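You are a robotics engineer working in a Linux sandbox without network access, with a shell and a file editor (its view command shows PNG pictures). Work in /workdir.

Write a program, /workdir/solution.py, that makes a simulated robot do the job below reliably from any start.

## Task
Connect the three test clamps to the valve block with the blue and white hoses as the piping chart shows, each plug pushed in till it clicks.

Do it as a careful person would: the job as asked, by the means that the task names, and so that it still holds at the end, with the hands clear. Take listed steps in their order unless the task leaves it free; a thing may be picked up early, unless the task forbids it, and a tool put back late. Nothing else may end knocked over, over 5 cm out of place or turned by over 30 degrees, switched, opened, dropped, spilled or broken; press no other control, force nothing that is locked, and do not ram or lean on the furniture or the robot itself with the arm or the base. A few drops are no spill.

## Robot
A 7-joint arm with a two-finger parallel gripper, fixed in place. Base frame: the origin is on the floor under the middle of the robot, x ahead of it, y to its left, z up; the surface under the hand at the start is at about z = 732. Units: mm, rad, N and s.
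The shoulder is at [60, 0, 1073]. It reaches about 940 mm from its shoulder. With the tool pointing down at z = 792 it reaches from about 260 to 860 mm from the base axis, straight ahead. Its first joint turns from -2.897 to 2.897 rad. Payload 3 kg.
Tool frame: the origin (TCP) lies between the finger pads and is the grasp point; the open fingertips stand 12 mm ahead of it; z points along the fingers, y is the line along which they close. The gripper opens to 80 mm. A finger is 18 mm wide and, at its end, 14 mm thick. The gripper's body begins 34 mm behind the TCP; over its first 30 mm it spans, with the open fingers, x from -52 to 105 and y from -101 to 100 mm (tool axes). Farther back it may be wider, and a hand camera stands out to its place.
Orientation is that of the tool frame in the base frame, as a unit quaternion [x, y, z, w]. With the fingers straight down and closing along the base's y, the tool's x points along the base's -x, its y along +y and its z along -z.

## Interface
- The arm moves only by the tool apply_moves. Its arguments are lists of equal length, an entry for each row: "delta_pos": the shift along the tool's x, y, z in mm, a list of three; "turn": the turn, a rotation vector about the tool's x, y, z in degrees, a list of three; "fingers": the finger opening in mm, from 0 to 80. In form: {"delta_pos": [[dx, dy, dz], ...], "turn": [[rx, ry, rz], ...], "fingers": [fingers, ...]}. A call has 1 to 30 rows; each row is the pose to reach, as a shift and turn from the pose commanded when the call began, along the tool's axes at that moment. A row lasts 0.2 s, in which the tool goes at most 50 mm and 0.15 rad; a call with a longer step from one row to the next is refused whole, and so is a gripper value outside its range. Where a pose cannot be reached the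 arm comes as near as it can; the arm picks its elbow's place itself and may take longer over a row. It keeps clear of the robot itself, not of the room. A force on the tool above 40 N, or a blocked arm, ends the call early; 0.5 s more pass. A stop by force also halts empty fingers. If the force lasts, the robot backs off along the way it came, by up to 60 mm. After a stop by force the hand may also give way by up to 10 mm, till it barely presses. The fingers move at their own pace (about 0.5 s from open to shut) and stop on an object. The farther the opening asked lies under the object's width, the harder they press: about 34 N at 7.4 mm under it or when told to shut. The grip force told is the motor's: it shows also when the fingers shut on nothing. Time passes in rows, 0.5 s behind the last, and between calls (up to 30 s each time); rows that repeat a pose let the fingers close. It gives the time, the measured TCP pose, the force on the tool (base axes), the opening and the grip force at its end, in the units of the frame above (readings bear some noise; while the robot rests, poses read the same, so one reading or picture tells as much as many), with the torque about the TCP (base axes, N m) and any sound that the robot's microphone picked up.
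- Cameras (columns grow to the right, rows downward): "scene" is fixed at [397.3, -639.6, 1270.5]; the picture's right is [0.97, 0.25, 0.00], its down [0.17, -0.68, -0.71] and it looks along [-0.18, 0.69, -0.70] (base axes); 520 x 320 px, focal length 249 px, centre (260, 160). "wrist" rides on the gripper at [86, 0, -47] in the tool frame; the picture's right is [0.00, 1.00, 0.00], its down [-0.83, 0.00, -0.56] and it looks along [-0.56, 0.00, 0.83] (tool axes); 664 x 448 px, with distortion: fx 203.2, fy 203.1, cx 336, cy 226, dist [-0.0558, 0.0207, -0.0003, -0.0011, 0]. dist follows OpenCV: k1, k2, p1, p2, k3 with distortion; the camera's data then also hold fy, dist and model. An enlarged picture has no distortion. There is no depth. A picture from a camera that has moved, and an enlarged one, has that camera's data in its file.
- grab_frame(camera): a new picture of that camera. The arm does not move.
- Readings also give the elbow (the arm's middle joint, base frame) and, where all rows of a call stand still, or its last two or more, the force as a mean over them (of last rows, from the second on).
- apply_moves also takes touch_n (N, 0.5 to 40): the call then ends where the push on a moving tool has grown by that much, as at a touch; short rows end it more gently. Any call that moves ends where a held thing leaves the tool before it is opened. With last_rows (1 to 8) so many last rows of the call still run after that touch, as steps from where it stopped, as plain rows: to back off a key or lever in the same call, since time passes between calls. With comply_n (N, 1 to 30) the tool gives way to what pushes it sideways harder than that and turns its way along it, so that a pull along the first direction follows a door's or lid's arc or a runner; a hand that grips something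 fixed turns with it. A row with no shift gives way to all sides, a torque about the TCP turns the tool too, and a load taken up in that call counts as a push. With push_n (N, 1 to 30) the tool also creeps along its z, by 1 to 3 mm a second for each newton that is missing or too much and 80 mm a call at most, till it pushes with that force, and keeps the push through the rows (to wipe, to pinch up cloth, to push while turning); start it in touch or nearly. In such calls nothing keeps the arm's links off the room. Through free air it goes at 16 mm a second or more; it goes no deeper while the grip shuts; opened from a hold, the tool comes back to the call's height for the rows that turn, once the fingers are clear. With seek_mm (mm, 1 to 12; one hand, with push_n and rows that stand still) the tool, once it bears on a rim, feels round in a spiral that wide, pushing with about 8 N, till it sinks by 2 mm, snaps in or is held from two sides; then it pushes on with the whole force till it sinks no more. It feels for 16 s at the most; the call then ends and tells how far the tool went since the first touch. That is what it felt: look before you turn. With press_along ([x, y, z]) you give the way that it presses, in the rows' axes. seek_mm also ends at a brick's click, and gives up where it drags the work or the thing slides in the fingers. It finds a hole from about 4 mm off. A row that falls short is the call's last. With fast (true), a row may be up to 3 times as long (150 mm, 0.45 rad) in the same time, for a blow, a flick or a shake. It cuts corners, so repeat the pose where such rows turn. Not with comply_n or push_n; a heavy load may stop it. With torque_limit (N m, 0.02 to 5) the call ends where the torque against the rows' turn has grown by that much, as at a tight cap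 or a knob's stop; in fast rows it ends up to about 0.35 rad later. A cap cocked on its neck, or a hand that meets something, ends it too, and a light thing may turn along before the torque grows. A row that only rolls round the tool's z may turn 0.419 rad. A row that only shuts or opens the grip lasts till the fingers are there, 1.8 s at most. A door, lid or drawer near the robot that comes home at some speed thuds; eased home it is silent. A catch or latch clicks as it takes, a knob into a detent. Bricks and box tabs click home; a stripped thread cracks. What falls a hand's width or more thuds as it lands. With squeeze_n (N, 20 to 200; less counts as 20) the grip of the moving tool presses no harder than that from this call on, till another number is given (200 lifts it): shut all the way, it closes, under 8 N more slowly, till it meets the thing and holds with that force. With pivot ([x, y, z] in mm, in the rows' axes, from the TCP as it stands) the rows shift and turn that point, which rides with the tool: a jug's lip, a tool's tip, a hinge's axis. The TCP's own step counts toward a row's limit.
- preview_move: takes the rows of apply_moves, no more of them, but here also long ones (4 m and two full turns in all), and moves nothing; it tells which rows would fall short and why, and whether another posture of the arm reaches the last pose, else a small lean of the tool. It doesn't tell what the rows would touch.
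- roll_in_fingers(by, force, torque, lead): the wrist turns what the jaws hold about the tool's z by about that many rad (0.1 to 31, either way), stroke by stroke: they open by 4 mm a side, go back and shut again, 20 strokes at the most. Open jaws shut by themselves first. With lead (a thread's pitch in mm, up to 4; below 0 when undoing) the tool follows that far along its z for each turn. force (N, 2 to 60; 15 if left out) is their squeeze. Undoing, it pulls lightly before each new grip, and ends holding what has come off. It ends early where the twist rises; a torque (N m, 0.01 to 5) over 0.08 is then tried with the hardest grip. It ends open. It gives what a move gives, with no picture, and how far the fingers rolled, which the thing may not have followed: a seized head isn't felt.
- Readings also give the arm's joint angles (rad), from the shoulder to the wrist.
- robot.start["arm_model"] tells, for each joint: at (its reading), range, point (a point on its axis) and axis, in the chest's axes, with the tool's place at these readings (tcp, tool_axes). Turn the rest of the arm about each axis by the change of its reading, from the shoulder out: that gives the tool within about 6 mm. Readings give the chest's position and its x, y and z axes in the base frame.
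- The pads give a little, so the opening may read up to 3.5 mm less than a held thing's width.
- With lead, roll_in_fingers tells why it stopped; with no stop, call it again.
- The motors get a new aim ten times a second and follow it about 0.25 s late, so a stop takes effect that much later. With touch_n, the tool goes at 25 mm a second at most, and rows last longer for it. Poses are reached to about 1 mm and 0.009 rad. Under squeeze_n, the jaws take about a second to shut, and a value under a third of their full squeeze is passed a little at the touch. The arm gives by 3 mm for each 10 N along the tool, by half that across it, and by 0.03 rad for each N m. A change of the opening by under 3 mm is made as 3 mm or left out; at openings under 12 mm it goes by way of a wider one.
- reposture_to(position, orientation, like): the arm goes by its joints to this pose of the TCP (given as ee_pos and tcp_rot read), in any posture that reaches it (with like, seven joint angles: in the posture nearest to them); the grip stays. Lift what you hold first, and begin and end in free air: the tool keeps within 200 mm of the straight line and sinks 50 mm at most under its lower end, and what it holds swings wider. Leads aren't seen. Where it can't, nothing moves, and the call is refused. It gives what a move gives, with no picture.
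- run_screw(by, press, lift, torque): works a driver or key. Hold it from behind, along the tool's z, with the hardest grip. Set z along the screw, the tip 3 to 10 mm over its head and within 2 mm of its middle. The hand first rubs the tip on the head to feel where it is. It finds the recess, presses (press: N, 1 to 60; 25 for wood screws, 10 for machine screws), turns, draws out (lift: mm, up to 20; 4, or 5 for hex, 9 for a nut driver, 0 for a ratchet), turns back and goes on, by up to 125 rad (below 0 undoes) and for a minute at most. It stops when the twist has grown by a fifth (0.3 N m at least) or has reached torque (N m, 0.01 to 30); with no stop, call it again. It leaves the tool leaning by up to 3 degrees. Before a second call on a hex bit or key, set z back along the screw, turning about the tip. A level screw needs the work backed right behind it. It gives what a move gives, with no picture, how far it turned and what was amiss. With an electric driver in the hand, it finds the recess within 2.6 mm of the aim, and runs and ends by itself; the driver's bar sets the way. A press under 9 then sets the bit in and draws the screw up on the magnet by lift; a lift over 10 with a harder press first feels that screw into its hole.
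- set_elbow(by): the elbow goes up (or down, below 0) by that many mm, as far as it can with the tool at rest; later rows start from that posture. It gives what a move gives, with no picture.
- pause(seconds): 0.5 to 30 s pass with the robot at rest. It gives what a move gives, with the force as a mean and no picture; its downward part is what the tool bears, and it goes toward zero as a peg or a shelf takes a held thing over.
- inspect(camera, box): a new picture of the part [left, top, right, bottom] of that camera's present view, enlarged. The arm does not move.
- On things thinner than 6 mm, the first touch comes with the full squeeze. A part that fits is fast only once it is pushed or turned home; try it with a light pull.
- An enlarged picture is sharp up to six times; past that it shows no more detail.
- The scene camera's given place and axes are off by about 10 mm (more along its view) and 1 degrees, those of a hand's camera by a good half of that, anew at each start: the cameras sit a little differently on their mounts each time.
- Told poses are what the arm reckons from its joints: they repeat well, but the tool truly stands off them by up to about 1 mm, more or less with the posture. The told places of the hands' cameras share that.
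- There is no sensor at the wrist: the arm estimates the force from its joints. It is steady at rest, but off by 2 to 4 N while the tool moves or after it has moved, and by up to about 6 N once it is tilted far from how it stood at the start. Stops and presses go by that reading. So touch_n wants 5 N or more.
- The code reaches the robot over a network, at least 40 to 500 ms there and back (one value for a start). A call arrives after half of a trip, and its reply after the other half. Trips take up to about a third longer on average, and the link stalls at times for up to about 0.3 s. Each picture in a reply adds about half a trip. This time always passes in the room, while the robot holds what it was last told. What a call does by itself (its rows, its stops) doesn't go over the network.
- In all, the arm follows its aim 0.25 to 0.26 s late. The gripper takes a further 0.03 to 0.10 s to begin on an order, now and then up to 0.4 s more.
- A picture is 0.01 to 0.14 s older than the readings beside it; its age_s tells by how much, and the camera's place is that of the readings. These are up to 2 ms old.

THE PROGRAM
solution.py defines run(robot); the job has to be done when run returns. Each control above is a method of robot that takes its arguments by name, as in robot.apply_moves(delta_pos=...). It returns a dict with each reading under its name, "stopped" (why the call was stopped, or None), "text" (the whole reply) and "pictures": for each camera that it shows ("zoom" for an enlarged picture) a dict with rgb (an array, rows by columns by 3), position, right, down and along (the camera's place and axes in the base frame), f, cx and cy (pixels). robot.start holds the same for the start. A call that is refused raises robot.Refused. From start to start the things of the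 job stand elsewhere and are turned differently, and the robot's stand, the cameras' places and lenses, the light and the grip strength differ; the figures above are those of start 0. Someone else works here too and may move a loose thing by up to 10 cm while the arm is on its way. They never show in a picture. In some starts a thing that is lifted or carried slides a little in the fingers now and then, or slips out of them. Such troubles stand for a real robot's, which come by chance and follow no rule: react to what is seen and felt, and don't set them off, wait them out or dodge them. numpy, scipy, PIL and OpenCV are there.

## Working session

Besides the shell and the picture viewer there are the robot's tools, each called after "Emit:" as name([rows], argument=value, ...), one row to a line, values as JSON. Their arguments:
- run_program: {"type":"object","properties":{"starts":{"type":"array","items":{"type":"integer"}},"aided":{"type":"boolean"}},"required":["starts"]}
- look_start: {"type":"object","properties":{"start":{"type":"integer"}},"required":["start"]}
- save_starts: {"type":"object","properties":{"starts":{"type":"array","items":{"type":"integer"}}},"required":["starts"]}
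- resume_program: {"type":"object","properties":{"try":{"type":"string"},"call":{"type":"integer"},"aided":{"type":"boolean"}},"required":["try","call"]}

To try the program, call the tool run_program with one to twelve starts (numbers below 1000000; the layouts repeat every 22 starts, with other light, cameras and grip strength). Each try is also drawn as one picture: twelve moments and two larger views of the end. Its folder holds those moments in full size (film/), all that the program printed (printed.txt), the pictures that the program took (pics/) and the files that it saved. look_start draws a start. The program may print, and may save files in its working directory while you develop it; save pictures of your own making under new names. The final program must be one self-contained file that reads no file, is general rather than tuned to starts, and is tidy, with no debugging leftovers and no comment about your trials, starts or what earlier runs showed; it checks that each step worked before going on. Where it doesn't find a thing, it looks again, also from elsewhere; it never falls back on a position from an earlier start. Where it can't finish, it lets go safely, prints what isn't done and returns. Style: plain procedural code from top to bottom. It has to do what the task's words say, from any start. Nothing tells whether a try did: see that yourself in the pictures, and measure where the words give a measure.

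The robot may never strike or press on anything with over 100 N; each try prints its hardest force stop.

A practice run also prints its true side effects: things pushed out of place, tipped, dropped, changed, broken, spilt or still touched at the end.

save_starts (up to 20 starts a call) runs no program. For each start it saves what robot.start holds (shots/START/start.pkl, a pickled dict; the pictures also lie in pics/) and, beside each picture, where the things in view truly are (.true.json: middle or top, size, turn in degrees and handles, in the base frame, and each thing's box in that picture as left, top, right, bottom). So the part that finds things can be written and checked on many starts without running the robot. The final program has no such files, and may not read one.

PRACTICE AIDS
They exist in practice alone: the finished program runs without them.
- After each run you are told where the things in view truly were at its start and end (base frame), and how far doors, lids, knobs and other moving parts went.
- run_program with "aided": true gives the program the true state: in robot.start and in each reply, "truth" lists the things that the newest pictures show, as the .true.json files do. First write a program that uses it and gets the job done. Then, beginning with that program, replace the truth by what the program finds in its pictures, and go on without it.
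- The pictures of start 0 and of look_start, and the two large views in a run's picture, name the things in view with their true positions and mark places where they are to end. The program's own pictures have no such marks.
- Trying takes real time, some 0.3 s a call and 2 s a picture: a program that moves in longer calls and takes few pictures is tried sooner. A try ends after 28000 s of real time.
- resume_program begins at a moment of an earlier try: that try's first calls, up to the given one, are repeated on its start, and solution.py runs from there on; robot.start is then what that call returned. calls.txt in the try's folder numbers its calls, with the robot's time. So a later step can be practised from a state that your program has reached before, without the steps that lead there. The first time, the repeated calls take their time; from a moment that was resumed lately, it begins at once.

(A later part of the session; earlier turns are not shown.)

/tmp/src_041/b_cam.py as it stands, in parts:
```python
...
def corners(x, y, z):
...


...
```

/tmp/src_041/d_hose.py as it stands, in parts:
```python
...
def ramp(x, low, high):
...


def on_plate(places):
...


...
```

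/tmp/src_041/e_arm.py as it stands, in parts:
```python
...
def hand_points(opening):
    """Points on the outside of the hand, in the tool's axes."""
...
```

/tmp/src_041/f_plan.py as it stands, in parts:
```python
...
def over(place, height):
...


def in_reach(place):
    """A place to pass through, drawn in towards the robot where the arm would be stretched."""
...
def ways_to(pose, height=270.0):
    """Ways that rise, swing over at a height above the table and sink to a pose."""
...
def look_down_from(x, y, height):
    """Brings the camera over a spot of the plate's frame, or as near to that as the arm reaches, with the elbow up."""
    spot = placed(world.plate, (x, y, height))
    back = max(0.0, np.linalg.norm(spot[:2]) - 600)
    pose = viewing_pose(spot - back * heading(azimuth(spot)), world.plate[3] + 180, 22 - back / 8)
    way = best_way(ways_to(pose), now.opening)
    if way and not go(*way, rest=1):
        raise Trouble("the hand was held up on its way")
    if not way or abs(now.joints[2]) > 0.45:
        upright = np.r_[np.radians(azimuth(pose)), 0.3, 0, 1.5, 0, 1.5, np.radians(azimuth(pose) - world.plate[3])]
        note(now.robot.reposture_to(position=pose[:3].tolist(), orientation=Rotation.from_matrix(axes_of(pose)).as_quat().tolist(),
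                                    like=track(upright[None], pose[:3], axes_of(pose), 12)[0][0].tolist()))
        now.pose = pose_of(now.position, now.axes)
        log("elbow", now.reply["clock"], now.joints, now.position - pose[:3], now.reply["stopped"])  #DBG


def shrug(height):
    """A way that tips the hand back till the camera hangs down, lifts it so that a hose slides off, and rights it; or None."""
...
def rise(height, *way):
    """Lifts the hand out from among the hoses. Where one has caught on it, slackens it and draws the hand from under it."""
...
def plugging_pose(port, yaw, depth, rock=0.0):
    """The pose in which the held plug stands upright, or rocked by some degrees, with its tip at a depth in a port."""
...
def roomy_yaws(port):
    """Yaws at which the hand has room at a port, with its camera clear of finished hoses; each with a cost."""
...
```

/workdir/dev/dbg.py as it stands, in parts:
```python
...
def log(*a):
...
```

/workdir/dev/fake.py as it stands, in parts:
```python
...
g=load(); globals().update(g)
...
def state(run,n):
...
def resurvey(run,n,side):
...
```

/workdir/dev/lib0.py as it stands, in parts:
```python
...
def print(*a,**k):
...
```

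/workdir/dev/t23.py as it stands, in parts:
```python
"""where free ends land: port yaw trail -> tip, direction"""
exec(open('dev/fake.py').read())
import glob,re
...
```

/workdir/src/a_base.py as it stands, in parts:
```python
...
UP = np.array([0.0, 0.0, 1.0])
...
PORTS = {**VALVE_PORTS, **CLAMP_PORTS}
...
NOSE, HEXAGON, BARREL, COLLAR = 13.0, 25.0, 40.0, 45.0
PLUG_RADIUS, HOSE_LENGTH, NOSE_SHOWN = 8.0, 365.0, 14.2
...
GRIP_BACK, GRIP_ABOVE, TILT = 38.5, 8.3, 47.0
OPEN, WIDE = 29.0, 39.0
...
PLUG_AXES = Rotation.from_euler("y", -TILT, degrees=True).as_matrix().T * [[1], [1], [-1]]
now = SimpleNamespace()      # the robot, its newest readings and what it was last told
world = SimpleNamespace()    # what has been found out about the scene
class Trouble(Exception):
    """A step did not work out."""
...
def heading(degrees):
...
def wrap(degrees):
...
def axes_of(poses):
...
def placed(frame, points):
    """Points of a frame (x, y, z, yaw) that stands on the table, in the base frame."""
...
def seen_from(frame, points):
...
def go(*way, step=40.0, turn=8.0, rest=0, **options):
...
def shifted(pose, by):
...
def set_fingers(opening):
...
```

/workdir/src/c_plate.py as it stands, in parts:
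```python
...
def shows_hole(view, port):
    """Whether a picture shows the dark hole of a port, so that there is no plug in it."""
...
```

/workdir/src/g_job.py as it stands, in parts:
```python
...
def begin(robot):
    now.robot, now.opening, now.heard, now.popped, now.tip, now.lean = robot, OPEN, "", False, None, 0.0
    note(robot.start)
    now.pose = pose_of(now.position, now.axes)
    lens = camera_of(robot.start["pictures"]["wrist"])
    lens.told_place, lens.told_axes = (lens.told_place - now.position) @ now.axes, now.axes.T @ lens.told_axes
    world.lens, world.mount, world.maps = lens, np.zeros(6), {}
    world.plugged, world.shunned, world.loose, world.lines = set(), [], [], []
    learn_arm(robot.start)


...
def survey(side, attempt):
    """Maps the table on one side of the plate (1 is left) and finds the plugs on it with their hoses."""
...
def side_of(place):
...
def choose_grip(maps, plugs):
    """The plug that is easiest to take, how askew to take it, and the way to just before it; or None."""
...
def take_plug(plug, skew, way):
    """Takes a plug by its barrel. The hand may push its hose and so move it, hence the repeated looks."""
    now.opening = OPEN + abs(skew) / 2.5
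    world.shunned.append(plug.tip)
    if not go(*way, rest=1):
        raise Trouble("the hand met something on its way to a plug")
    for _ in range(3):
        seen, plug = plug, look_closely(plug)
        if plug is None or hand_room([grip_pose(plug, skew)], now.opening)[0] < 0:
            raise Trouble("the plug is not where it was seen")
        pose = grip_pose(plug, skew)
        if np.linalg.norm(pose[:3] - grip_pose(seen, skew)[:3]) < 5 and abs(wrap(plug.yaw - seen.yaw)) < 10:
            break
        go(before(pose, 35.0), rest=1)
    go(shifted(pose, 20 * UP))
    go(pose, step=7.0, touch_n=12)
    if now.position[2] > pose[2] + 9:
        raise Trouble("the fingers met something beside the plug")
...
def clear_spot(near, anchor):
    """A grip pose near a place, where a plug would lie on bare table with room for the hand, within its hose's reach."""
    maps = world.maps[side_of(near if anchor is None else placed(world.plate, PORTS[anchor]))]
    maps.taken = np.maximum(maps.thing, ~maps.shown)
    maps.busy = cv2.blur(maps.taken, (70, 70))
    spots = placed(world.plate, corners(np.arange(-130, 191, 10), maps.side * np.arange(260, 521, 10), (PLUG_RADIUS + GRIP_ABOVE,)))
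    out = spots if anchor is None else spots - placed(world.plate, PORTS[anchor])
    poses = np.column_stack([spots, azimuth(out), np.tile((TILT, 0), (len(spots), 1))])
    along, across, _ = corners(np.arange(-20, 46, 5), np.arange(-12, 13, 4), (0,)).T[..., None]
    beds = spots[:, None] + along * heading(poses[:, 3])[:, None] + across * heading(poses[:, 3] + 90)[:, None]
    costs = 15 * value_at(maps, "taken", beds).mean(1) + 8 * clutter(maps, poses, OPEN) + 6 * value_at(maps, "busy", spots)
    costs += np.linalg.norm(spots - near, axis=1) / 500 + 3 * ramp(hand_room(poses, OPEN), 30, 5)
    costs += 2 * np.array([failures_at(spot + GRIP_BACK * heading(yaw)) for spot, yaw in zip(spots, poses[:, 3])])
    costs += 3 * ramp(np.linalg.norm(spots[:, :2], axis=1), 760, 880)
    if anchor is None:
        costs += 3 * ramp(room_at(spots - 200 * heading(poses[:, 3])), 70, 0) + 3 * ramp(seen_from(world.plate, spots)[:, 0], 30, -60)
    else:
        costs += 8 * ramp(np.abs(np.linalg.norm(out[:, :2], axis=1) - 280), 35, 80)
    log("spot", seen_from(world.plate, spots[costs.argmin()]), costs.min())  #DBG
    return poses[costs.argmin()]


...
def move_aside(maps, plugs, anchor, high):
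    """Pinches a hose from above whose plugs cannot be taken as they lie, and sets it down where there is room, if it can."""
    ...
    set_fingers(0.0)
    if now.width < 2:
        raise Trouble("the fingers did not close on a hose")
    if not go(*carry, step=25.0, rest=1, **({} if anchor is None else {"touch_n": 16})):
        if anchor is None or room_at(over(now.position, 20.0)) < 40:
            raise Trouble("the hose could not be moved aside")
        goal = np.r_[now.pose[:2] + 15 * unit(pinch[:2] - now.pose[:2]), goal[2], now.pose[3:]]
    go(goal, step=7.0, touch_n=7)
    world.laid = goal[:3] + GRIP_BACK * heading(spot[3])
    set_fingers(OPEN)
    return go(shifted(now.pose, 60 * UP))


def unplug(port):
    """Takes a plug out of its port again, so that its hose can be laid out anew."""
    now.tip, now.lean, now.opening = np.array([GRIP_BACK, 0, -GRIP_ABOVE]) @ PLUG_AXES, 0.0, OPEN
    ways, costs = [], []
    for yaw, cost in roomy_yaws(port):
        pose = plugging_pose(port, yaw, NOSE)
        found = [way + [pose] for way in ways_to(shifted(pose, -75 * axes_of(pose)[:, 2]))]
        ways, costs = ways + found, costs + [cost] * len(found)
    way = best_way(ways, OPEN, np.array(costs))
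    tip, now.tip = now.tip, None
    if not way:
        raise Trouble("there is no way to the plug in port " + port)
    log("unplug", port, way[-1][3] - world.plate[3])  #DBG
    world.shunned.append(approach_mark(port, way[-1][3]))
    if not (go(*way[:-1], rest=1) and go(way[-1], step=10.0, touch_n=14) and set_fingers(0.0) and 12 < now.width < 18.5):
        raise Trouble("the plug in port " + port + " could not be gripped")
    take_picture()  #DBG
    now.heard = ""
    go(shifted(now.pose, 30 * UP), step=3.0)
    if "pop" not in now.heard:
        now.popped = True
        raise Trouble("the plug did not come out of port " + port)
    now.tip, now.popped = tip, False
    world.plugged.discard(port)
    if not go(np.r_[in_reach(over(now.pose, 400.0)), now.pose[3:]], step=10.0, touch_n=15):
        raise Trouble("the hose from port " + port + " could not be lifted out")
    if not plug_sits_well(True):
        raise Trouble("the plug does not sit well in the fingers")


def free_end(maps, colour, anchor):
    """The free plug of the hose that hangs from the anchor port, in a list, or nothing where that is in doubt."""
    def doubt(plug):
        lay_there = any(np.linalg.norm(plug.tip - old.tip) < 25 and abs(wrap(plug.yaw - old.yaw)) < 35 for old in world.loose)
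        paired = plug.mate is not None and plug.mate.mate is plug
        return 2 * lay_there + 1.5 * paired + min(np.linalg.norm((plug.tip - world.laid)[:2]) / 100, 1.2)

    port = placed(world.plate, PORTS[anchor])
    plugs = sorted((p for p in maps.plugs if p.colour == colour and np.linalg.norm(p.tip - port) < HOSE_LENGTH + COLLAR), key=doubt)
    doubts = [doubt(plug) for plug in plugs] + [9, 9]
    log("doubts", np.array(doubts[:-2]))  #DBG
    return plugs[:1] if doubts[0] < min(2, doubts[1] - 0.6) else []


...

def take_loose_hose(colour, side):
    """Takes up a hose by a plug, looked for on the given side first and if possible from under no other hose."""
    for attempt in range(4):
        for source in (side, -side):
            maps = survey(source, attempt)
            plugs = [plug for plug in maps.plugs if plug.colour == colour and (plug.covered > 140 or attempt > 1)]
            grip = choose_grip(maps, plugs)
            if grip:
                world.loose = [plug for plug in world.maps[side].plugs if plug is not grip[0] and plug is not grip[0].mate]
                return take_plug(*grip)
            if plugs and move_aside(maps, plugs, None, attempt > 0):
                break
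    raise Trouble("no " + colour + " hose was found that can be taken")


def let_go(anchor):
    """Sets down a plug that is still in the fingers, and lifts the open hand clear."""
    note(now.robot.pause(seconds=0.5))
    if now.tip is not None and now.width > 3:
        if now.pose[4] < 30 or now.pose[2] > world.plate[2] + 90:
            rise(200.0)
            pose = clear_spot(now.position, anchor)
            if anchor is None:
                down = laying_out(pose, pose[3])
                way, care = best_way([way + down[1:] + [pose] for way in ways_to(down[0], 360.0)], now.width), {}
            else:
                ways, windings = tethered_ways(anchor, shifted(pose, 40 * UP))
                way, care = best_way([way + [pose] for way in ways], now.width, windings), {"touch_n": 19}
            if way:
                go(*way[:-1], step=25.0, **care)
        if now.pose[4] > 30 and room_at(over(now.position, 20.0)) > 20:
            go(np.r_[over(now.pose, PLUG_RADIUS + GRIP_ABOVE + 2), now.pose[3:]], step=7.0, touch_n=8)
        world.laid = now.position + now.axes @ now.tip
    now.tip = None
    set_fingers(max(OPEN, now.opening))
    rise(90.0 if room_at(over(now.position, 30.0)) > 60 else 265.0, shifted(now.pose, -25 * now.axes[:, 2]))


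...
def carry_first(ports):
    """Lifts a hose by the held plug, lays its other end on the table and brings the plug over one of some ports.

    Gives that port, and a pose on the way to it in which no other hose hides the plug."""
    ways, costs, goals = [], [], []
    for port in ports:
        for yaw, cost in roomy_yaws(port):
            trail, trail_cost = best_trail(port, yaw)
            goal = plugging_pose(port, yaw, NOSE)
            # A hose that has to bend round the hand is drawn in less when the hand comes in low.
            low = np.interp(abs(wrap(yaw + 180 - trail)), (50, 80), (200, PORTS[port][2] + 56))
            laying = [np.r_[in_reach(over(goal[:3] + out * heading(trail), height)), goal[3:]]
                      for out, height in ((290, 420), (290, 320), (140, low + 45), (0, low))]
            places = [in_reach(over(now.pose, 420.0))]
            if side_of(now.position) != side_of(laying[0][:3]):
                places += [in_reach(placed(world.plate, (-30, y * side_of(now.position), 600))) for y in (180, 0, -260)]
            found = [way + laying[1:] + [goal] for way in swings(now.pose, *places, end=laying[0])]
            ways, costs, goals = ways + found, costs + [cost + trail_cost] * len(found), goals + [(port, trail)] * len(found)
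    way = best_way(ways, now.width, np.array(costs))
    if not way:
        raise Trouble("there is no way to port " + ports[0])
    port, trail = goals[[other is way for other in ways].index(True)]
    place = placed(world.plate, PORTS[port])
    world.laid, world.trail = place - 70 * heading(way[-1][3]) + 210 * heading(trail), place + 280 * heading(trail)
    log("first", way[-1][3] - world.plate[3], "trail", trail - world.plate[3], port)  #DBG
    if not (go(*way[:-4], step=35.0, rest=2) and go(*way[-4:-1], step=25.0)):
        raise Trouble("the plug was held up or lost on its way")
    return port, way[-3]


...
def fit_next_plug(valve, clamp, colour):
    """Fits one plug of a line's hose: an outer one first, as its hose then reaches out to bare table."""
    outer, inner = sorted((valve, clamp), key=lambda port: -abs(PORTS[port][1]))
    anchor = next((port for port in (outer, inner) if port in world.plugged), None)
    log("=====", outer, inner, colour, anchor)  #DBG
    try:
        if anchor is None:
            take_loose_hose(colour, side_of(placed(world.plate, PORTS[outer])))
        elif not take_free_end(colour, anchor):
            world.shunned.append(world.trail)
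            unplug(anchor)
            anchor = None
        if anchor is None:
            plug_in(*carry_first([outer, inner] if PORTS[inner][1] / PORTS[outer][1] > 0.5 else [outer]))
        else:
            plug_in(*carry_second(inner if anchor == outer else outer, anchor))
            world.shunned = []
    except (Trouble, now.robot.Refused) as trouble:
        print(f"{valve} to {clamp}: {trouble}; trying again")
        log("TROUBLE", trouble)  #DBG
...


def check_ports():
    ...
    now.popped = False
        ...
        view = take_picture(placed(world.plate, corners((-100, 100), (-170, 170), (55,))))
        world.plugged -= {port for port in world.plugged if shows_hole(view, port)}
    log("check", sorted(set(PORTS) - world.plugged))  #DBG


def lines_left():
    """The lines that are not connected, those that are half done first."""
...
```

```bash
cd /workdir; python3 dev/pf.py 041_start345 49 52 | cut -c1-150 | grep -v "^heard" | head -90
```

```text
picture 49
held 38.0 0.7 -4.7 (-8.7) lean 0.0 clear 0.6 width 14.4
first 240.0 trail 85.0 X IN
 t636 (-30,19,600) y163 p47 F [3 1 1] w14.4 
 t641 (-45,374,420) y240 p-43 F [3 1 0] w14.4 
 t645 (-71,85,200) y240 p-43 F [ 2  3 -2] w14.4 
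picture 50
held 39.4 -0.1 -9.1 (-9.1) lean 0.7 clear 0.7 width 14.4
 t648 (-71,86,108) y240 p-43 F [3 0 1] w14.4 
 t650 (-70,86,99) y240 p-43 F [3 2 3] w14.4  STOP touch of (-71,86,95)
depth 4.0
 t652 (-70,86,94) y240 p-43 F [ 2  4 23] w14.4 
depth 8.9 [-1. 4. 22.] rock 0 torque 0.0
 t654 (-70,86,94) y240 p-43 F [ 0  2 27] w14.4 
depth 9.1 [-2. 2. 26.] rock 0 torque 0.0
 t655 (-71,86,94) y240 p-43 F [ 2  1 27] w14.4 
 t656 (-70,87,94) y240 p-39 F [ 0 -4 24] w14.4 
 t658 (-72,85,92) y240 p-46 F [ 2  4 21] w14.4 
 t660 (-71,87,93) y240 p-43 F [ 3  0 19] w14.4 
depth 10.0 [ 0. -0. 18.] rock 4 torque 0.1
 t661 (-71,86,93) y240 p-43 F [-1  1 29] w14.4 
 t662 (-70,87,93) y240 p-39 F [-4 -3 30] w14.4 
 t664 (-72,85,91) y240 p-46 F [ 1  2 27] w14.4 
 t665 (-71,86,92) y240 p-43 F [-1  1 27] w14.4 
depth 11.2 [-3. 0. 25.] rock 4 torque 0.0
 t667 (-71,86,92) y240 p-43 F [ 1 -1 26] w14.1 
 t668 (-70,88,92) y240 p-36 F [ 0 -7 24] w14.1 
 t670 (-72,84,90) y240 p-46 F [ 3 -1 27] w14.4 
 t672 (-72,86,91) y240 p-43 F [ 1 -3 28] w14.4 
depth 11.8 [-1. -3. 26.] rock 7 torque 0.0
 t673 (-71,85,92) y240 p-43 F [6 2 2] w14.4 
 t676 (-72,85,149) y240 p-43 F [ 2  2 -2] w14.4 
picture 51
held 37.3 -0.5 -11.1 (-9.1) lean -1.4 clear 0.6 width 14.4
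 t680 (-73,85,107) y240 p-43 F [2 0 0] w14.1 
 t681 (-73,85,103) y240 p-43 F [ 1 -1  0] w14.1 
 t682 (-92,84,103) y240 p-43 F [ 4  2 -2] w14.1 
 t685 (-51,85,103) y240 p-43 F [ 2 -1  0] w14.1 
 t687 (-72,84,106) y240 p-43 F [ 3  1 -1] w14.1 
 t688 (-72,85,97) y240 p-43 F [4 2 2] w14.1  STOP touch of (-72,85,93)
depth 3.6
 t690 (-71,85,91) y240 p-43 F [ 1  4 22] w14.1 
depth 9.3 [-2. 3. 23.] rock 0 torque 0.0
 t692 (-72,85,91) y240 p-43 F [ 0  2 28] w14.1 
depth 9.5 [-3. 2. 28.] rock 0 torque 0.0
 t693 (-72,85,91) y240 p-43 F [ 2  2 20] w14.1 
 t694 (-71,87,92) y240 p-39 F [ 3 -3 18] w14.4 
 t696 (-73,84,91) y240 p-45 F [ 6  2 21] w14.4 
 t698 (-72,85,91) y240 p-43 F [ 3 -1 18] w14.4 
depth 9.6 [ 0. -2. 19.] rock 4 torque 0.1
 t699 (-72,85,91) y240 p-43 F [ 2  0 25] w14.4 
 t700 (-72,86,91) y240 p-39 F [-1 -1 24] w14.4 
 t702 (-73,84,91) y240 p-45 F [ 4  5 26] w14.4 
 t703 (-73,84,91) y240 p-43 F [ 3  1 25] w14.4 
depth 10.0 [ 0. 0. 25.] rock 4 torque 0.1
 t705 (-73,84,91) y240 p-43 F [ 3  1 25] w14.4 
 t706 (-71,87,92) y240 p-36 F [-2 -7 26] w14.4 
 t708 (-73,84,90) y240 p-45 F [ 5  2 24] w14.4 
 t710 (-73,84,90) y240 p-43 F [ 2  0 22] w14.4 
depth 10.4 [-1. -1. 23.] rock 7 torque 0.1
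 t711 (-73,84,91) y240 p-43 F [5 4 1] w14.4 
 t714 (-74,83,149) y240 p-43 F [ 3  1 -2] w14.4 
picture 52
held 36.6 -0.8 -16.2 (-10.2) lean -1.4 clear 0.7 width 14.4
 t720 (-74,81,106) y240 p-43 F [ 2  0 -1] w14.4 
 t721 (-74,81,103) y240 p-43 F [ 2  0 -1] w14.4 
 t723 (-75,62,102) y240 p-43 F [ 2  3 -2] w14.4 
 t725 (-75,103,102) y240 p-43 F [ 2 -1 -1] w14.4 
 t727 (-75,81,106) y240 p-43 F [2 2 0] w14.4 
 t729 (-75,81,100) y240 p-43 F [3 2 0] w14.4  STOP touch of (-74,82,92)
depth 0.1
depth 7.5 moved [-0.9 1.3]
 t735 (-72,82,92) y240 p-43 F [ 1  1 39] w14.4 
depth 7.9 [-1. -1. 39.] rock 0 torque 0.0
 t736 (-72,82,92) y240 p-43 F [ 2  3 31] w14.4 
depth 8.0 [ 0. 1. 31.] rock 0 torque 0.0
 t738 (-72,82,92) y240 p-43 F [ 1  1 22] w14.4 
 t739 (-71,84,92) y240 p-39 F [ 0  1 16] w14.4 
 t740 (-72,83,91) y240 p-44 F [ 4  4 17] w14.4 
 t742 (-72,83,91) y240 p-43 F [ 2  4 15] w14.4 
depth 8.8 [ 0. 2. 15.] rock 4 torque -0.0
 t743 (-72,83,91) y240 p-43 F [ 2  4 32] w14.4 
 t744 (-72,84,91) y240 p-39 F [-2 -2 26] w14.4 
 t746 (-73,83,90) y240 p-44 F [ 3  5 30] w14.4 
 t747 (-72,83,90) y240 p-43 F [ 2  3 26] w14.4 
depth 9.7 [-1. 1. 26.] rock 4 torque -0.1
 t748 (-72,83,90) y240 p-43 F [ 2  3 26] w14.4 
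 t750 (-71,85,91) y240 p-36 F [-1 -3 27] w14.4 
 t752 (-73,83,90) y240 p-44 F [ 4  4 25] w14.4 
 t753 (-72,83,90) y240 p-43 F [ 2  3 26] w14.4 
```

```bash
cd /workdir; python3 dev/mv.py v/a.png 4 0.52 runs/041_start345/v0{49,50,51,52}.pkl runs/041_start342/v0{65,66,67,68}.pkl runs/041_start342/v0{22,23,24,25}.pkl runs/041_start349/v0{16,17,18,19}.pkl
```

```text
(no output)
```

View /workdir/v/a.png

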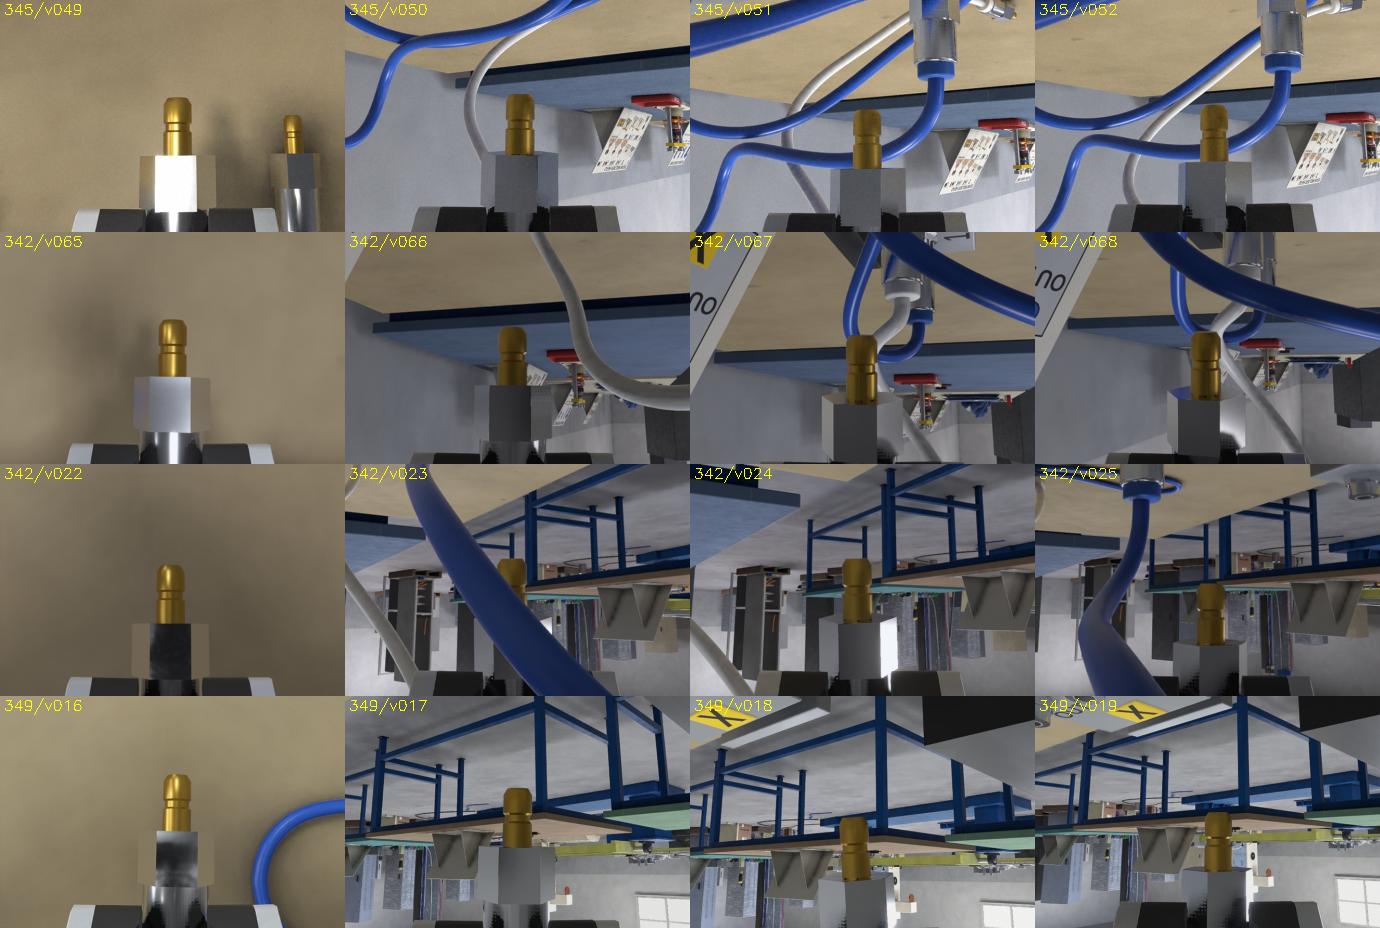

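```bash
cd /workdir; cat dev/t23.py; cat > dev/t28.py <<'E'
exec(open('dev/fake.py').read()); g['VERBOSE']=False
import glob
for f in sorted(glob.glob('runs/038*/log.txt')+glob.glob('runs/041*/log.txt')):
    n=0; r=f.split('/')[1]
    if r.endswith('336'): continue
    for l in open(f):
        if l.startswith('picture'): n=int(l.split()[1])
        if l.startswith('====='):
            t=l.split(); colour='blue' if 'blue' in t else 'white'; anchor=' '.join(t[t.index(colour)+1:])
        if l.startswith('doubts'):
            side=1 if PORTS[anchor][1]>0 else -1
            m=resurvey(r,n,side); own=free_end(m,colour,anchor); port=placed(world.plate,PORTS[anchor])
            s=''
            for p in m.plugs:
                if p.colour==colour and np.linalg.norm(p.tip-port)<410:
                    paired=p.mate is not None and p.mate.mate is p
                    if paired and not(own and p is own[0]): continue
                    s+=' %s%s[%d %d L%d]'%('OWN' if own and p is own[0] else 'oth','P' if paired else '',on_plate(p.line).sum()*5,np.linalg.norm((p.line-port)[:,:2],axis=1).min(),5*len(p.line))
            print(r[4:],n,anchor,s,flush=True)
E
timeout 570 python3 dev/t28.py > /tmp/t28.txt; wc -l /tmp/t28.txt; grep -c "OWN" /tmp/t28.txt; grep -E "OWNP?\[0 |oth" /tmp/t28.txt; grep -o "OWNP\?\[[0-9]* [0-9]*" /tmp/t28.txt | awk '{print int($2/20)*20}' | sort -n | uniq -c
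```

```text
"""where free ends land: port yaw trail -> tip, direction"""
exec(open('dev/fake.py').read())
import glob,re
g['log']=lambda *a:None
out=[]
for r in sorted(glob.glob('runs/034_*')+glob.glob('runs/038_*')+glob.glob('runs/04*_*')):
    n=0; L=open(r+'/log.txt').read().split('\n'); cur=None
    for i,l in enumerate(L):
        if l.startswith('picture'): n=int(l.split()[1])
        if l.startswith('first'): w=l.split(); cur=[' '.join(w[4:]),float(w[1])%360,float(w[3])]
        if l.startswith('TROUBLE'): cur=None
        if l.startswith('doubts') and cur:
            if not (len(sys.argv)>1 and PORTS[cur[0]][1]*float(sys.argv[1])<0):
                side=1 if PORTS[cur[0]][1]>0 else -1
                m=resurvey(r[5:],n,side); col='blue' if cur[0] in('1A','2A','3A') or 'OUT' in cur[0] else 'white'
                p=free_end(m,col,cur[0]); nxt=next((x.split()[0] for x in L[i:] if re.match('aside|unplug|took|TROUBLE',x)),'')
                out.append((cur[0],cur[1],cur[2],r[-3:],n,*(np.r_[seen_from(world.plate,p[0].tip)[:2],wrap(p[0].yaw-world.plate[3])] if p else [np.nan]*3),nxt))
            cur=None
pickle.dump(out,open('/tmp/land.pkl','wb'))
for o in sorted(out):
    port=PORTS[o[0]]; st=port-70*heading(o[1]); d=np.array([o[5],o[6],0])-st
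    print('%-5s y%3.0f t%4.0f %s#%-3d tip %4.0f %4.0f dir %4.0f | along %3.0f left %4.0f %s'%(*o[:8],d@heading(o[2]),d@heading(o[2]+90),o[8]))
270 /tmp/t28.txt
259
start222 12 1A  OWN[0 97 L395]
start222 26 1B  OWN[0 161 L340]
start222 29 1B  OWN[0 177 L305]
start222 33 1B  OWN[0 174 L330]
start222 40 1B  OWN[0 160 L375]
start223 12 1A  oth[105 18 L170] OWN[105 19 L370] oth[0 162 L190]
start223 23 1B  OWN[0 84 L395] oth[0 166 L165]
start224 84 3B  OWN[0 102 L375]
start226 12 1A  OWNP[0 131 L395] oth[0 137 L365]
start226 22 1B  OWN[0 114 L395]
start226 88 X IN  OWN[0 151 L140]
start229 65 3A  OWN[0 102 L215]
start229 87 3B  OWN[0 128 L355]
start229 88 3B  OWN[0 119 L395]
start230 28 1B  OWN[225 19 L345] oth[225 18 L235]
start231 12 1A  oth[105 44 L360] oth[60 48 L365] OWN[190 20 L390]
start231 16 1A  oth[105 44 L360] oth[65 47 L370] OWN[190 21 L390]
start231 20 1A  oth[105 44 L360] oth[60 47 L365] OWN[200 21 L395]
start231 21 1A  OWN[155 15 L380] oth[105 45 L355] oth[60 47 L360]
start233 12 1A  oth[95 23 L270] oth[0 98 L260]
start233 13 1A  oth[0 97 L255] oth[105 27 L275]
start233 17 1A  oth[125 22 L330] oth[120 23 L360] OWN[125 23 L365]
start239 91 3A  OWN[0 94 L215]
start239 93 3A  OWN[0 85 L205]
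start240 12 1A  OWN[0 124 L395]
start240 23 1B  OWN[0 136 L370] oth[0 151 L195]
start241 23 1B  OWN[0 104 L395]
start332 25 1B  OWN[0 173 L320]
start335 12 1A  OWNP[0 60 L370] oth[0 70 L330]
start339 77 3B  OWN[0 96 L380]
start342 12 1A  OWN[0 109 L185]
start342 48 1B  OWN[0 104 L395]
start342 107 3B  OWN[0 93 L325]
start342 108 3B  OWN[0 91 L355]
start342 109 3B  OWN[0 96 L365]
start345 12 1A  oth[0 76 L365] OWN[110 6 L370] oth[0 76 L345]
start345 24 1B  oth[75 56 L395] oth[245 103 L265]
start345 29 1B  OWN[90 46 L395] oth[130 46 L255]
start347 12 1A  oth[120 3 L325] oth[120 2 L300] OWN[120 3 L375]
     57 0
     87 20
     56 40
     14 60
     15 80
     13 100
      9 120
      3 140
      5 160
```

```bash
cd /workdir; python3 - <<'E'
def sub(p,a,b):
    s=open(p).read(); assert s.count(a)==1,(p,a,s.count(a)); open(p,'w').write(s.replace(a,b))
p='src/f_plan.py'
sub(p,'''    if way and not go(*way, rest=1):
        raise Trouble("the hand was held up on its way")
    if not way or abs(now.joints[2]) > 0.45:
''','''    if way:
        go(*way, rest=1)
    elif now.pose[2] < world.plate[2] + 380:    # going by its joints, the hand may dip into the hoses
        rise(400.0, np.r_[in_reach(over(now.pose, 400.0)), now.pose[3:]])
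    if not way or not now.reply["stopped"] and abs(now.joints[2]) > 0.45:
''')
sub(p,'''now.position - pose[:3], now.reply["stopped"])  #DBG
''','''now.position - pose[:3], now.reply["stopped"])  #DBG
    if now.reply["stopped"]:
        raise Trouble("the hand was held up on its way")
''')
p='src/g_job.py'
sub(p,"world.plugged, world.shunned, world.loose, world.lines = set(), [], [], []","world.plugged, world.shunned, world.loose, world.lines, world.laid = set(), [], [], [], {}")
sub(p,"world.maps[side_of(near if anchor is None else placed(world.plate, PORTS[anchor]))]","world.maps[side_of(near) if anchor is None else world.side]")
sub(p,"world.laid = goal[:3] + GRIP_BACK * heading(spot[3])","world.laid = {anchor: goal[:3] + GRIP_BACK * heading(spot[3])}")
sub(p,"world.laid = now.position + now.axes @ now.tip","world.laid = {anchor: now.position + now.axes @ now.tip}")
sub(p,"    world.laid, world.trail = place - 70 * heading(way[-1][3]) + 210 * heading(trail), place + 280 * heading(trail)\n",
"    world.laid, world.trail = {port: place - 70 * heading(way[-1][3]) + 210 * heading(trail)}, place + 280 * heading(trail)\n")
s=open(p).read()
a=s.index("def free_end("); b=s.index("def take_loose_hose(")
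s=s[:a]+'''def paired(plug):
    return plug.mate is not None and plug.mate.mate is plug


def free_end(maps, colour, anchor):
    """The free plug of the hose that hangs from the anchor port, in a list, or nothing where that is in doubt."""
    def doubt(plug):
        lay_there = any(np.linalg.norm(plug.tip - old.tip) < 25 and abs(wrap(plug.yaw - old.yaw)) < 35 for old in world.loose)
        return 2 * lay_there + 1.5 * paired(plug) + min(np.linalg.norm((plug.tip - world.laid[anchor])[:2]) / 100, 1.2)

    port = placed(world.plate, PORTS[anchor])
    plugs = [plug for plug in maps.plugs if plug.colour == colour and np.linalg.norm(plug.tip - port) < HOSE_LENGTH + COLLAR]
    if anchor not in world.laid:    # the plug has come out of its port and fallen where it may
        hanging = [line for line in lines_left() if line[2] == colour and not world.plugged.isdisjoint(line[:2])]
        plugs = [plug for plug in plugs if not paired(plug)]
        return plugs if len(plugs) == len(hanging) == 1 and on_plate(plugs[0].line).any() else []
    plugs.sort(key=doubt)
    doubts = [doubt(plug) for plug in plugs] + [9, 9]
    log("doubts", np.array(doubts[:-2]))  #DBG
    return plugs[:1] if doubts[0] < min(2, doubts[1] - 0.6) else []


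def take_free_end(colour, anchor):
    """Takes the free plug of the hose that hangs from the anchor port; tells whether it lay so that it could be taken."""
    for attempt in range(4):
        maps = survey(world.side, attempt)
        plugs = free_end(maps, colour, anchor)
        if plugs:
            world.loose, world.laid = [plug for plug in maps.plugs if plug is not plugs[0]], {anchor: plugs[0].tip}
            grip = choose_grip(maps, plugs)
            if grip:
                take_plug(*grip)
                return True
        if not (plugs and attempt < 3 and move_aside(maps, plugs, anchor, False)) and attempt > 0:
            break
    world.loose = [plug for plug in maps.plugs if plug not in plugs]
    return False


'''+s[b:]
open(p,'w').write(s)
sub(p,'''def take_loose_hose(colour, side):
    """Takes up a hose by a plug, looked for on the given side first and if possible from under no other hose."""
    for attempt in range(4):
        for source in (side, -side):
            maps = survey(source, attempt)''','''def take_loose_hose(colour):
    """Takes up a hose by a plug, looked for on the line's own side first and if possible from under no other hose."""
    for attempt in range(4):
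        for side in (world.side, -world.side):
            maps = survey(side, attempt)''')
sub(p,"world.loose = [plug for plug in world.maps[side].plugs if","world.loose = [plug for plug in world.maps[world.side].plugs if")
sub(p,"take_loose_hose(colour, side_of(placed(world.plate, PORTS[outer])))","take_loose_hose(colour)")
sub(p,'''    log("=====", outer''','''    world.side = int(np.sign(PORTS[outer][1]))
    log("=====", outer''')
sub(p,'''        world.plugged -= {port for port in world.plugged if shows_hole(view, port)}
''','''        for port in [port for port in world.plugged if shows_hole(view, port)]:
            world.plugged.remove(port)
            world.laid = {}
''')
sub(p,'''    ways, costs = [], []
    for yaw, cost in roomy_yaws(port):
        pose = plugging_pose(port, yaw, NOSE)
        found = [way + [pose] for way in ways_to(shifted(pose, -75 * axes_of(pose)[:, 2]))]
        ways, costs = ways + found, costs + [cost] * len(found)
''','''    stubs = [placed(world.plate, PORTS[other] + height * UP) for other in world.plugged - {port} for height in (40, 50, 60, 70)]
    stubs, ways, costs = KDTree(stubs + [np.zeros(3)]), [], []
    for yaw, cost in roomy_yaws(port):
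        pose = plugging_pose(port, yaw, NOSE)
        fingers = pose[:3] + corners((0,), (-OPEN / 2 - 7, OPEN / 2 + 7), np.arange(-65, 11, 5)) @ axes_of(pose).T
        found = [way + [pose] for way in ways_to(shifted(pose, -75 * axes_of(pose)[:, 2]))]
        ways, costs = ways + found, costs + [cost + 15 * ramp(stubs.query(fingers)[0].min(), 30, 10)] * len(found)
''')
sub(p,'''    if not (go(*way[:-1], rest=1) and go(way[-1], step=10.0, touch_n=14) and set_fingers(0.0) and 12 < now.width < 18.5):
''','''    reached = go(*way[:-1], rest=1) and any(go(way[-1], step=10.0, touch_n=14) for _ in range(2))
    if not (reached and set_fingers(0.0) and 12 < now.width < 18.5):
''')
E
grep -n "plug not in plugs\|world.laid" src/*.py | cut -c1-170; cat dev/resume.py
```

```text
src/g_job.py:12:    world.plugged, world.shunned, world.loose, world.lines, world.laid = set(), [], [], [], {}
src/g_job.py:237:    world.laid = {anchor: goal[:3] + GRIP_BACK * heading(spot[3])}
src/g_job.py:283:        return 2 * lay_there + 1.5 * paired(plug) + min(np.linalg.norm((plug.tip - world.laid[anchor])[:2]) / 100, 1.2)
src/g_job.py:287:    if anchor not in world.laid:    # the plug has come out of its port and fallen where it may
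src/g_job.py:303:            world.loose, world.laid = [plug for plug in maps.plugs if plug is not plugs[0]], {anchor: plugs[0].tip}
src/g_job.py:310:    world.loose = [plug for plug in maps.plugs if plug not in plugs]
src/g_job.py:346:        world.laid = {anchor: now.position + now.axes @ now.tip}
src/g_job.py:399:    world.laid, world.trail = {port: place - 70 * heading(way[-1][3]) + 210 * heading(trail)}, place + 280 * heading(trail)
src/g_job.py:559:            world.laid = {}
"""resume.py run picture 'code' -> solution.py that takes up that run's state; prints the call number"""
import sys,pickle,base64,os,subprocess,re,zlib
run,n,code=sys.argv[1],int(sys.argv[2]),sys.argv[3]
v,w,pose,pos,axes,q=pickle.load(open(f'runs/{run}/v{n:03d}.pkl','rb')); w.pop('maps',None)
f=f'runs/{run}/n{n:03d}.pkl'; tip,opening=pickle.load(open(f,'rb')) if os.path.exists(f) else (None,29.)
lens=pickle.load(open(f'runs/{run}/v001.pkl','rb')); lv=lens[0]; shape=lv.pop('rgb').shape
lv['told_place'],lv['told_axes']=(lv['told_place']-lens[3])@lens[4],lens[4].T@lv['told_axes']
blob=base64.b64encode(pickle.dumps((w,pose,tip,opening,lv,shape))).decode()
open('/tmp/tail.py','w').write(f'''
_run=run
def run(robot):
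    import base64
    w,pose,tip,opening,lv,shape=pickle.loads(base64.b64decode("{blob}"))
    vars(world).update(w); world.lens=SimpleNamespace(rgb=np.zeros(shape),**lv); world.maps={{}}
    now.robot,now.opening,now.heard,now.tip,now.pose=robot,opening,"",tip,pose
    now.lean=0.; now.popped=False; note(robot.pause(seconds=0.5)); now.pose=pose
'''+''.join('    '+l+'\n' for l in code.split('\n')))
subprocess.run(['./mk.sh','/tmp/tail.py'])
calls=[l for l in open(f'runs/{run}/calls.txt') if 'inspect' in l or 'grab_frame' in l]; print(calls[n-1])
```

```bash
cd /workdir; python3 - <<'E'
def sub(p,a,b):
    s=open(p).read(); assert s.count(a)==1,(p,a,s.count(a)); open(p,'w').write(s.replace(a,b))
sub('src/g_job.py',"    world.loose = [plug for plug in maps.plugs if plug not in plugs]\n","    world.loose = [plug for plug in maps.plugs if not plugs or plug is not plugs[0]]\n")
E
grep -n "" runs/041_start336/calls.txt | awk -F: '{print $0}' | grep -E " 4(5[0-9]|6[0-9]|7[0-2])\.[0-9]" | cut -c1-120
python3 dev/resume.py 041_start336 48 'world.laid={}; world.plugged={"1A","Y OUT","Y IN","X OUT","X IN"}
for _ in range(14):
    if lines_left()[0][0]=="3A": break
    fit_next_plug(*lines_left()[0])
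    if now.popped: check_ports()
check_ports()'
```

```text
179:179 450.1 s apply_moves
180:180 451.7 s apply_moves
181:181 452.9 s apply_moves
182:182 453.7 s apply_moves
183:183 454.5 s apply_moves
184:184 455.9 s apply_moves
185:185 466.8 s apply_moves
186:186 470.3 s reposture_to
187:187 470.4 s inspect
188:188 472.1 s apply_moves
207 506.3 s inspect
```

Emit:
resume_program(try="041_start336", call=207)

```text
start 336: the program ran to its end; ended at 1212 s after 253 calls; force stops 2, the hardest at 62 N; side effects: none; picture: runs/043_start336/film.png
truly, at the start (base frame, mm): blue test hose middle [334.0, 274.0, 724.0]; blue hose plug middle [440.0, 313.0, 728.0], turned -170.0 degrees; blue hose plug middle [447.0, 272.0, 728.0], turned -170.0 degrees; blue test hose middle [514.0, 439.0, 724.0]; blue hose plug middle [621.0, 477.0, 728.0], turned -171.0 degrees; blue hose plug middle [628.0, 436.0, 728.0], turned -171.0 degrees; blue test hose middle [472.0, -237.0, 726.0]; blue hose plug middle [584.0, -246.0, 728.0], turned 163.0 degrees; blue hose plug middle [574.0, -287.0, 728.0], turned 166.0 degrees; white test hose middle [545.0, 361.0, 724.0]; white hose plug middle [659.0, 355.0, 728.0], turned 166.0 degrees; white hose plug middle [649.0, 314.0, 728.0], turned 166.0 degrees; white test hose middle [450.0, -174.0, 729.0]; white hose plug middle [562.0, -153.0, 728.0], turned 162.0 degrees; white hose plug middle [542.0, -190.0, 728.0], turned 147.0 degrees; white test hose middle [445.0, -412.0, 724.0]
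truly, at the end (base frame, mm): blue test hose middle [494.0, 176.0, 835.0]; blue hose plug middle [522.0, 74.0, 783.0], turned 90.0 degrees; blue hose plug middle [388.0, 192.0, 795.0], turned 85.0 degrees; blue test hose middle [476.0, 81.0, 807.0]; blue hose plug middle [388.0, 74.0, 794.0], turned -60.0 degrees; blue hose plug middle [522.0, 174.0, 783.0], turned -46.0 degrees; blue test hose middle [472.0, -237.0, 726.0]; blue hose plug middle [584.0, -246.0, 728.0], turned 163.0 degrees; blue hose plug middle [574.0, -287.0, 728.0], turned 166.0 degrees; white test hose middle [447.0, 69.0, 876.0]; white hose plug middle [388.0, 26.0, 794.0], turned 56.0 degrees; white hose plug middle [522.0, 126.0, 783.0], turned -70.0 degrees; white test hose middle [450.0, -174.0, 729.0]; white hose plug middle [562.0, -153.0, 728.0], turned 162.0 degrees; white hose plug middle [542.0, -190.0, 728.0], turned 147.0 degrees; white test hose middle [475.0, 130.0, 835.0]
2A to X OUT: the plug in port X OUT could not be gripped; trying again
2A to X OUT: the plug in port X OUT could not be gripped; trying again
2A to X OUT: the plug in port X OUT could not be gripped; trying again
2A to X OUT: the plug has shifted in the fingers; trying again
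2A to X OUT: the hand was held up on its way; trying again
```

```bash
cd /workdir; python3 dev/lb.py 043_start336 | cut -c1-250; python3 dev/pf.py 043_start336 1 200 | grep -A4 "^unplug\|TROUBLE" | cut -c1-150 | head -70; ls runs/043_start336/v*.pkl | wc -l
```

```text
#1 t 1B Y IN white Y IN: UNPLUG#2 !!pop@#3 #4[40 L7] 1B,y300,t85 #5[40 L7] OK
#6 t580 1B Y IN white 1B: aside#6 !!left the tool@#6 aside#7 #11[38 L0] #12[40 L-0] OK
#13 t697 X OUT 2A blue X OUT: UNPLUG#14 => in port X OUT could not be gripped
#15 t736 X OUT 2A blue X OUT: UNPLUG#16 => in port X OUT could not be gripped
#17 t774 X OUT 2A blue X OUT: UNPLUG#18 => in port X OUT could not be gripped
#19 t813 X OUT 2A blue X OUT: UNPLUG#20 !!pop@#21 #22[47 L-7] XOUT,y240,t100 #23[46 L-7] d-0.9 d12.1m[-1.2-6.1] #24[45 L1] d2.1 d7.3m[2.41.2] d9.4 d11.8 d14.3 #25[36 L10] => has shifted in the fingers !!thud@#25
#32 t992 X OUT 2A blue -: aside#32 !!left the tool@#32 => the hand was held up on its way
#40 t1124 X OUT 2A blue X OUT: #43[38 L-1] #44[39 L-4] OK check [3A, 3B, Z IN, Z OUT]
unplug Y IN 315.0
 t524 (-24,-65,143) y314 p-43 F [ 1  1 -1] w29.4 
 t527 (-60,-29,89) y314 p-43 F [1 0 0] w29.4 
 t528 (-60,-29,89) y314 p-43 F [ 0 -1  0] w14.7 
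picture 3
--
unplug X OUT 165.0
 t720 (-124,157,162) y164 p-43 F [-3 -2  2] w29.4 
 t724 (-82,146,100) y164 p-43 F [-3 -1  1] w29.4 
 t725 (-83,146,102) y164 p-43 F [-6 -1  7] w0.0 
TROUBLE the plug in port X OUT could not be gripped
 t728 (-83,146,102) y164 p-43 F [-3 -1  2] w29.0 
 t736 (-76,144,277) y164 p-43 F [-4 -1  0] w29.0 
===== X OUT 2A blue X OUT
 t740 (119,266,397) y179 p22 F [ 1 -1 -1] w29.0 
--
unplug X OUT 320.0
 t760 (-21,103,144) y319 p-43 F [0 1 0] w29.0 
 t763 (-57,135,94) y319 p-43 F [3 1 1] w28.7  STOP touch of (-60,136,89)
 t765 (-57,135,94) y319 p-43 F [2 1 2] w28.7  STOP touch of (-60,136,89)
TROUBLE the plug in port X OUT could not be gripped
 t767 (-57,135,94) y320 p-42 F [2 2 3] w28.7 
 t775 (-44,122,263) y320 p-42 F [ 0  0 -1] w29.0 
===== X OUT 2A blue X OUT
 t781 (92,267,404) y179 p22 F [ 0  0 -2] w29.0 
--
unplug X OUT 320.0
 t800 (-21,102,142) y319 p-43 F [ 1  0 -1] w29.0 
 t803 (-45,122,110) y319 p-43 F [0 0 2] w29.0  STOP touch of (-60,136,89)
 t804 (-45,122,110) y319 p-43 F [ 1 -1  4] w29.0  STOP touch of (-60,136,89)
TROUBLE the plug in port X OUT could not be gripped
 t806 (-45,122,110) y320 p-43 F [ 1 -1  3] w29.0 
 t814 (-33,111,264) y320 p-43 F [-1  0 -2] w29.0 
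===== X OUT 2A blue X OUT
 t820 (91,268,404) y179 p22 F [ 0 -1 -1] w29.0 
--
unplug X OUT 160.0
 t837 (-123,161,157) y159 p-43 F [-3 -2  0] w29.0 
 t841 (-80,146,98) y159 p-43 F [-5 -1  0] w29.0 
 t842 (-80,146,98) y159 p-43 F [-6 -2  0] w14.0 
picture 21
--
TROUBLE the plug has shifted in the fingers
 t916 (-70,135,199) y239 p-43 F [-2 -1 -2] w14.0 
spot [ 70. 390. 16.3] 0.6
no way miss 0.0 []
heard thud
--
TROUBLE the hand was held up on its way
 t1019 (44,385,279) y180 p14 F [-1 -1 -1] w29.4 
 t1020 (50,384,303) y180 p14 F [-2  0 -2] w29.4 
===== X OUT 2A blue None
 t1023 (91,269,405) y179 p22 F [0 0 0] w29.4 
47
```

```bash
cd /workdir; cat > dev/t29.py <<'E'
exec(open('dev/fake.py').read()); g['VERBOSE']=False
import glob,re,collections
def dense(op):
    across=np.linspace(-101,101,41)
    return np.vstack([corners(np.arange(-20,21,5),across,(-35,)),corners((-25,25),across,(-42,-48)),corners((-30,30),across,(-55,-60,-70,-80)),hand_points(op)])
rows=[]
for f in sorted(glob.glob('runs/034*/log.txt')+glob.glob('runs/038*/log.txt')+glob.glob('runs/04[14-9]*/log.txt')):
    r=f.split('/')[1]
    if r.endswith('336'): continue
    L=open(f).read().split('\n'); n=0; cur=None
    for l in L+['=====']:
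        if l.startswith('picture'): n=int(l.split()[1])
        if l.startswith('=====') :
            if cur and cur['d']: rows.append(cur)
            cur=None
            m=re.match(r'===== (\w+(?: IN| OUT)?) (\w+(?: IN| OUT)?) (\w+) (.*)',l)
            if m: outer,inner,anchor=m[1],m[2],m[4]
        if l.startswith('first'): w=l.split(); cur=dict(r=r,n=n,port=' '.join(w[4:]),yaw=float(w[1])%360,d=0,held=0,hook=0,bad=0)
        if l.startswith('second'): w=l.split(); cur=dict(r=r,n=n,port=inner if anchor==outer else outer,yaw=float(w[1])%360,d=0,held=0,hook=0,bad=0)
        if cur:
            if l.startswith('depth'): cur['d']+=1
            if l.startswith('held'): cur['held']+=1
            if l.startswith('HOOKED'): cur['hook']+=1
            if l.startswith('TROUBLE'): cur['bad']=1
T=collections.defaultdict(list)
for c in rows:
    state(c['r'],c['n']); now.tip=np.array([GRIP_BACK, 0, -GRIP_ABOVE]) @ PLUG_AXES
    pose=plugging_pose(c['port'],world.plate[3]+c['yaw'],NOSE); pts=seen_from(world.plate,pose[:3]+dense(15)@axes_of(pose).T)
    h=99
    for o in world.plugged:
        near=np.linalg.norm((pts-PORTS[o])[:,:2],axis=1)<7
        if near.any(): h=min(h,pts[near,2].min()-PORTS[o][2]-32)
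    T[(c['port'],round(c['yaw']/5)*5,round(h))].append('X' if c['bad'] else str(c['held']) if c['held']>1 else 'h' if c['hook'] else '.')
for k in sorted(T): print(k,''.join(T[k]))
E
python3 dev/t29.py
```

```text
('1A', 245, 99) .........
('1A', 255, 99) .
('1A', 300, 99) .................
('1A', 315, 99) ...
('1B', 245, 35) h...h...h.22.....
('1B', 255, 99) ..
('1B', 300, 99) ......2.....2X..
('1B', 315, 7) .
('1B', 320, 12) .
('1B', 325, 16) X.
('1B', 325, 99) .
('1B', 330, 19) ..
('1B', 335, 23) X........
('1B', 345, 33) X
('2A', 245, 35) ...................
('2A', 245, 99) .
('2A', 255, 99) X.
('2A', 300, 99) ..22...
('2A', 345, 99) .
('2B', 245, 99) .2...XXXXXX......
('2B', 250, 99) .
('2B', 255, 99) X..
('2B', 300, 99) ..XXXX2..2h..
('2B', 315, 99) .h.
('2B', 330, 99) .
('2B', 345, 19) XXX
('3A', 195, 99) X
('3A', 225, 99) ....2....3.
('3A', 235, 21) .
('3A', 240, 99) 2....
('3A', 255, 99) .
('3A', 270, 99) .................2
('3A', 280, 99) 2.
('3A', 345, 99) ..
('3B', 215, 35) 22.3
('3B', 255, 99) ....
('3B', 270, 99) ...............2..
('3B', 330, 99) .
('X IN', 240, 7) .2.2.X
('X IN', 245, 12) ...2.3X.X......2.
('X IN', 250, 12) ...
('X IN', 255, 13) 2
('X IN', 290, 12) ......32
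('X IN', 295, 12) h
('X IN', 300, 7) 2
('X OUT', 230, 32) .
('X OUT', 235, 46) .2..
('X OUT', 245, 99) .2..
('X OUT', 250, 99) ..3...2......
('X OUT', 290, 99) XX...hh
('X OUT', 295, 99) X
('X OUT', 300, 43) h
('Y IN', 250, 99) 2
('Y IN', 255, 99) 2...
('Y IN', 290, 99) .....2......
('Y IN', 295, 99) .
('Y IN', 300, 99) .
('Y IN', 305, 99) ....
('Y IN', 310, 99) .
('Y IN', 315, 99) ..
('Y IN', 320, 99) ......
('Y OUT', 255, 99) .....
('Y OUT', 285, 99) .
('Y OUT', 290, 99) 3.........
('Y OUT', 295, 99) ..2
('Y OUT', 300, 99) .
('Y OUT', 305, 99) .2.
('Y OUT', 310, 99) .
('Y OUT', 315, 99) .
('Y OUT', 320, 99) ...3
('Z IN', 180, 99) ...
('Z IN', 195, 99) ....2..2
('Z IN', 210, 99) ....
('Z IN', 225, 99) ...
('Z IN', 255, 99) ..
('Z IN', 270, 99) ....
('Z IN', 285, 99) ...
('Z OUT', 190, 99) ...
('Z OUT', 205, 99) ..X..
('Z OUT', 210, 99) ..
('Z OUT', 220, 99) .
('Z OUT', 240, 99) .
('Z OUT', 245, 99) .
('Z OUT', 255, 99) .3.2
('Z OUT', 260, 99) X
('Z OUT', 270, 99) ...
('Z OUT', 285, 99) .
('Z OUT', 300, 99) .
('Z OUT', 315, 99) .
('Z OUT', 330, 99) ....3.
('Z OUT', 340, 99) .
```

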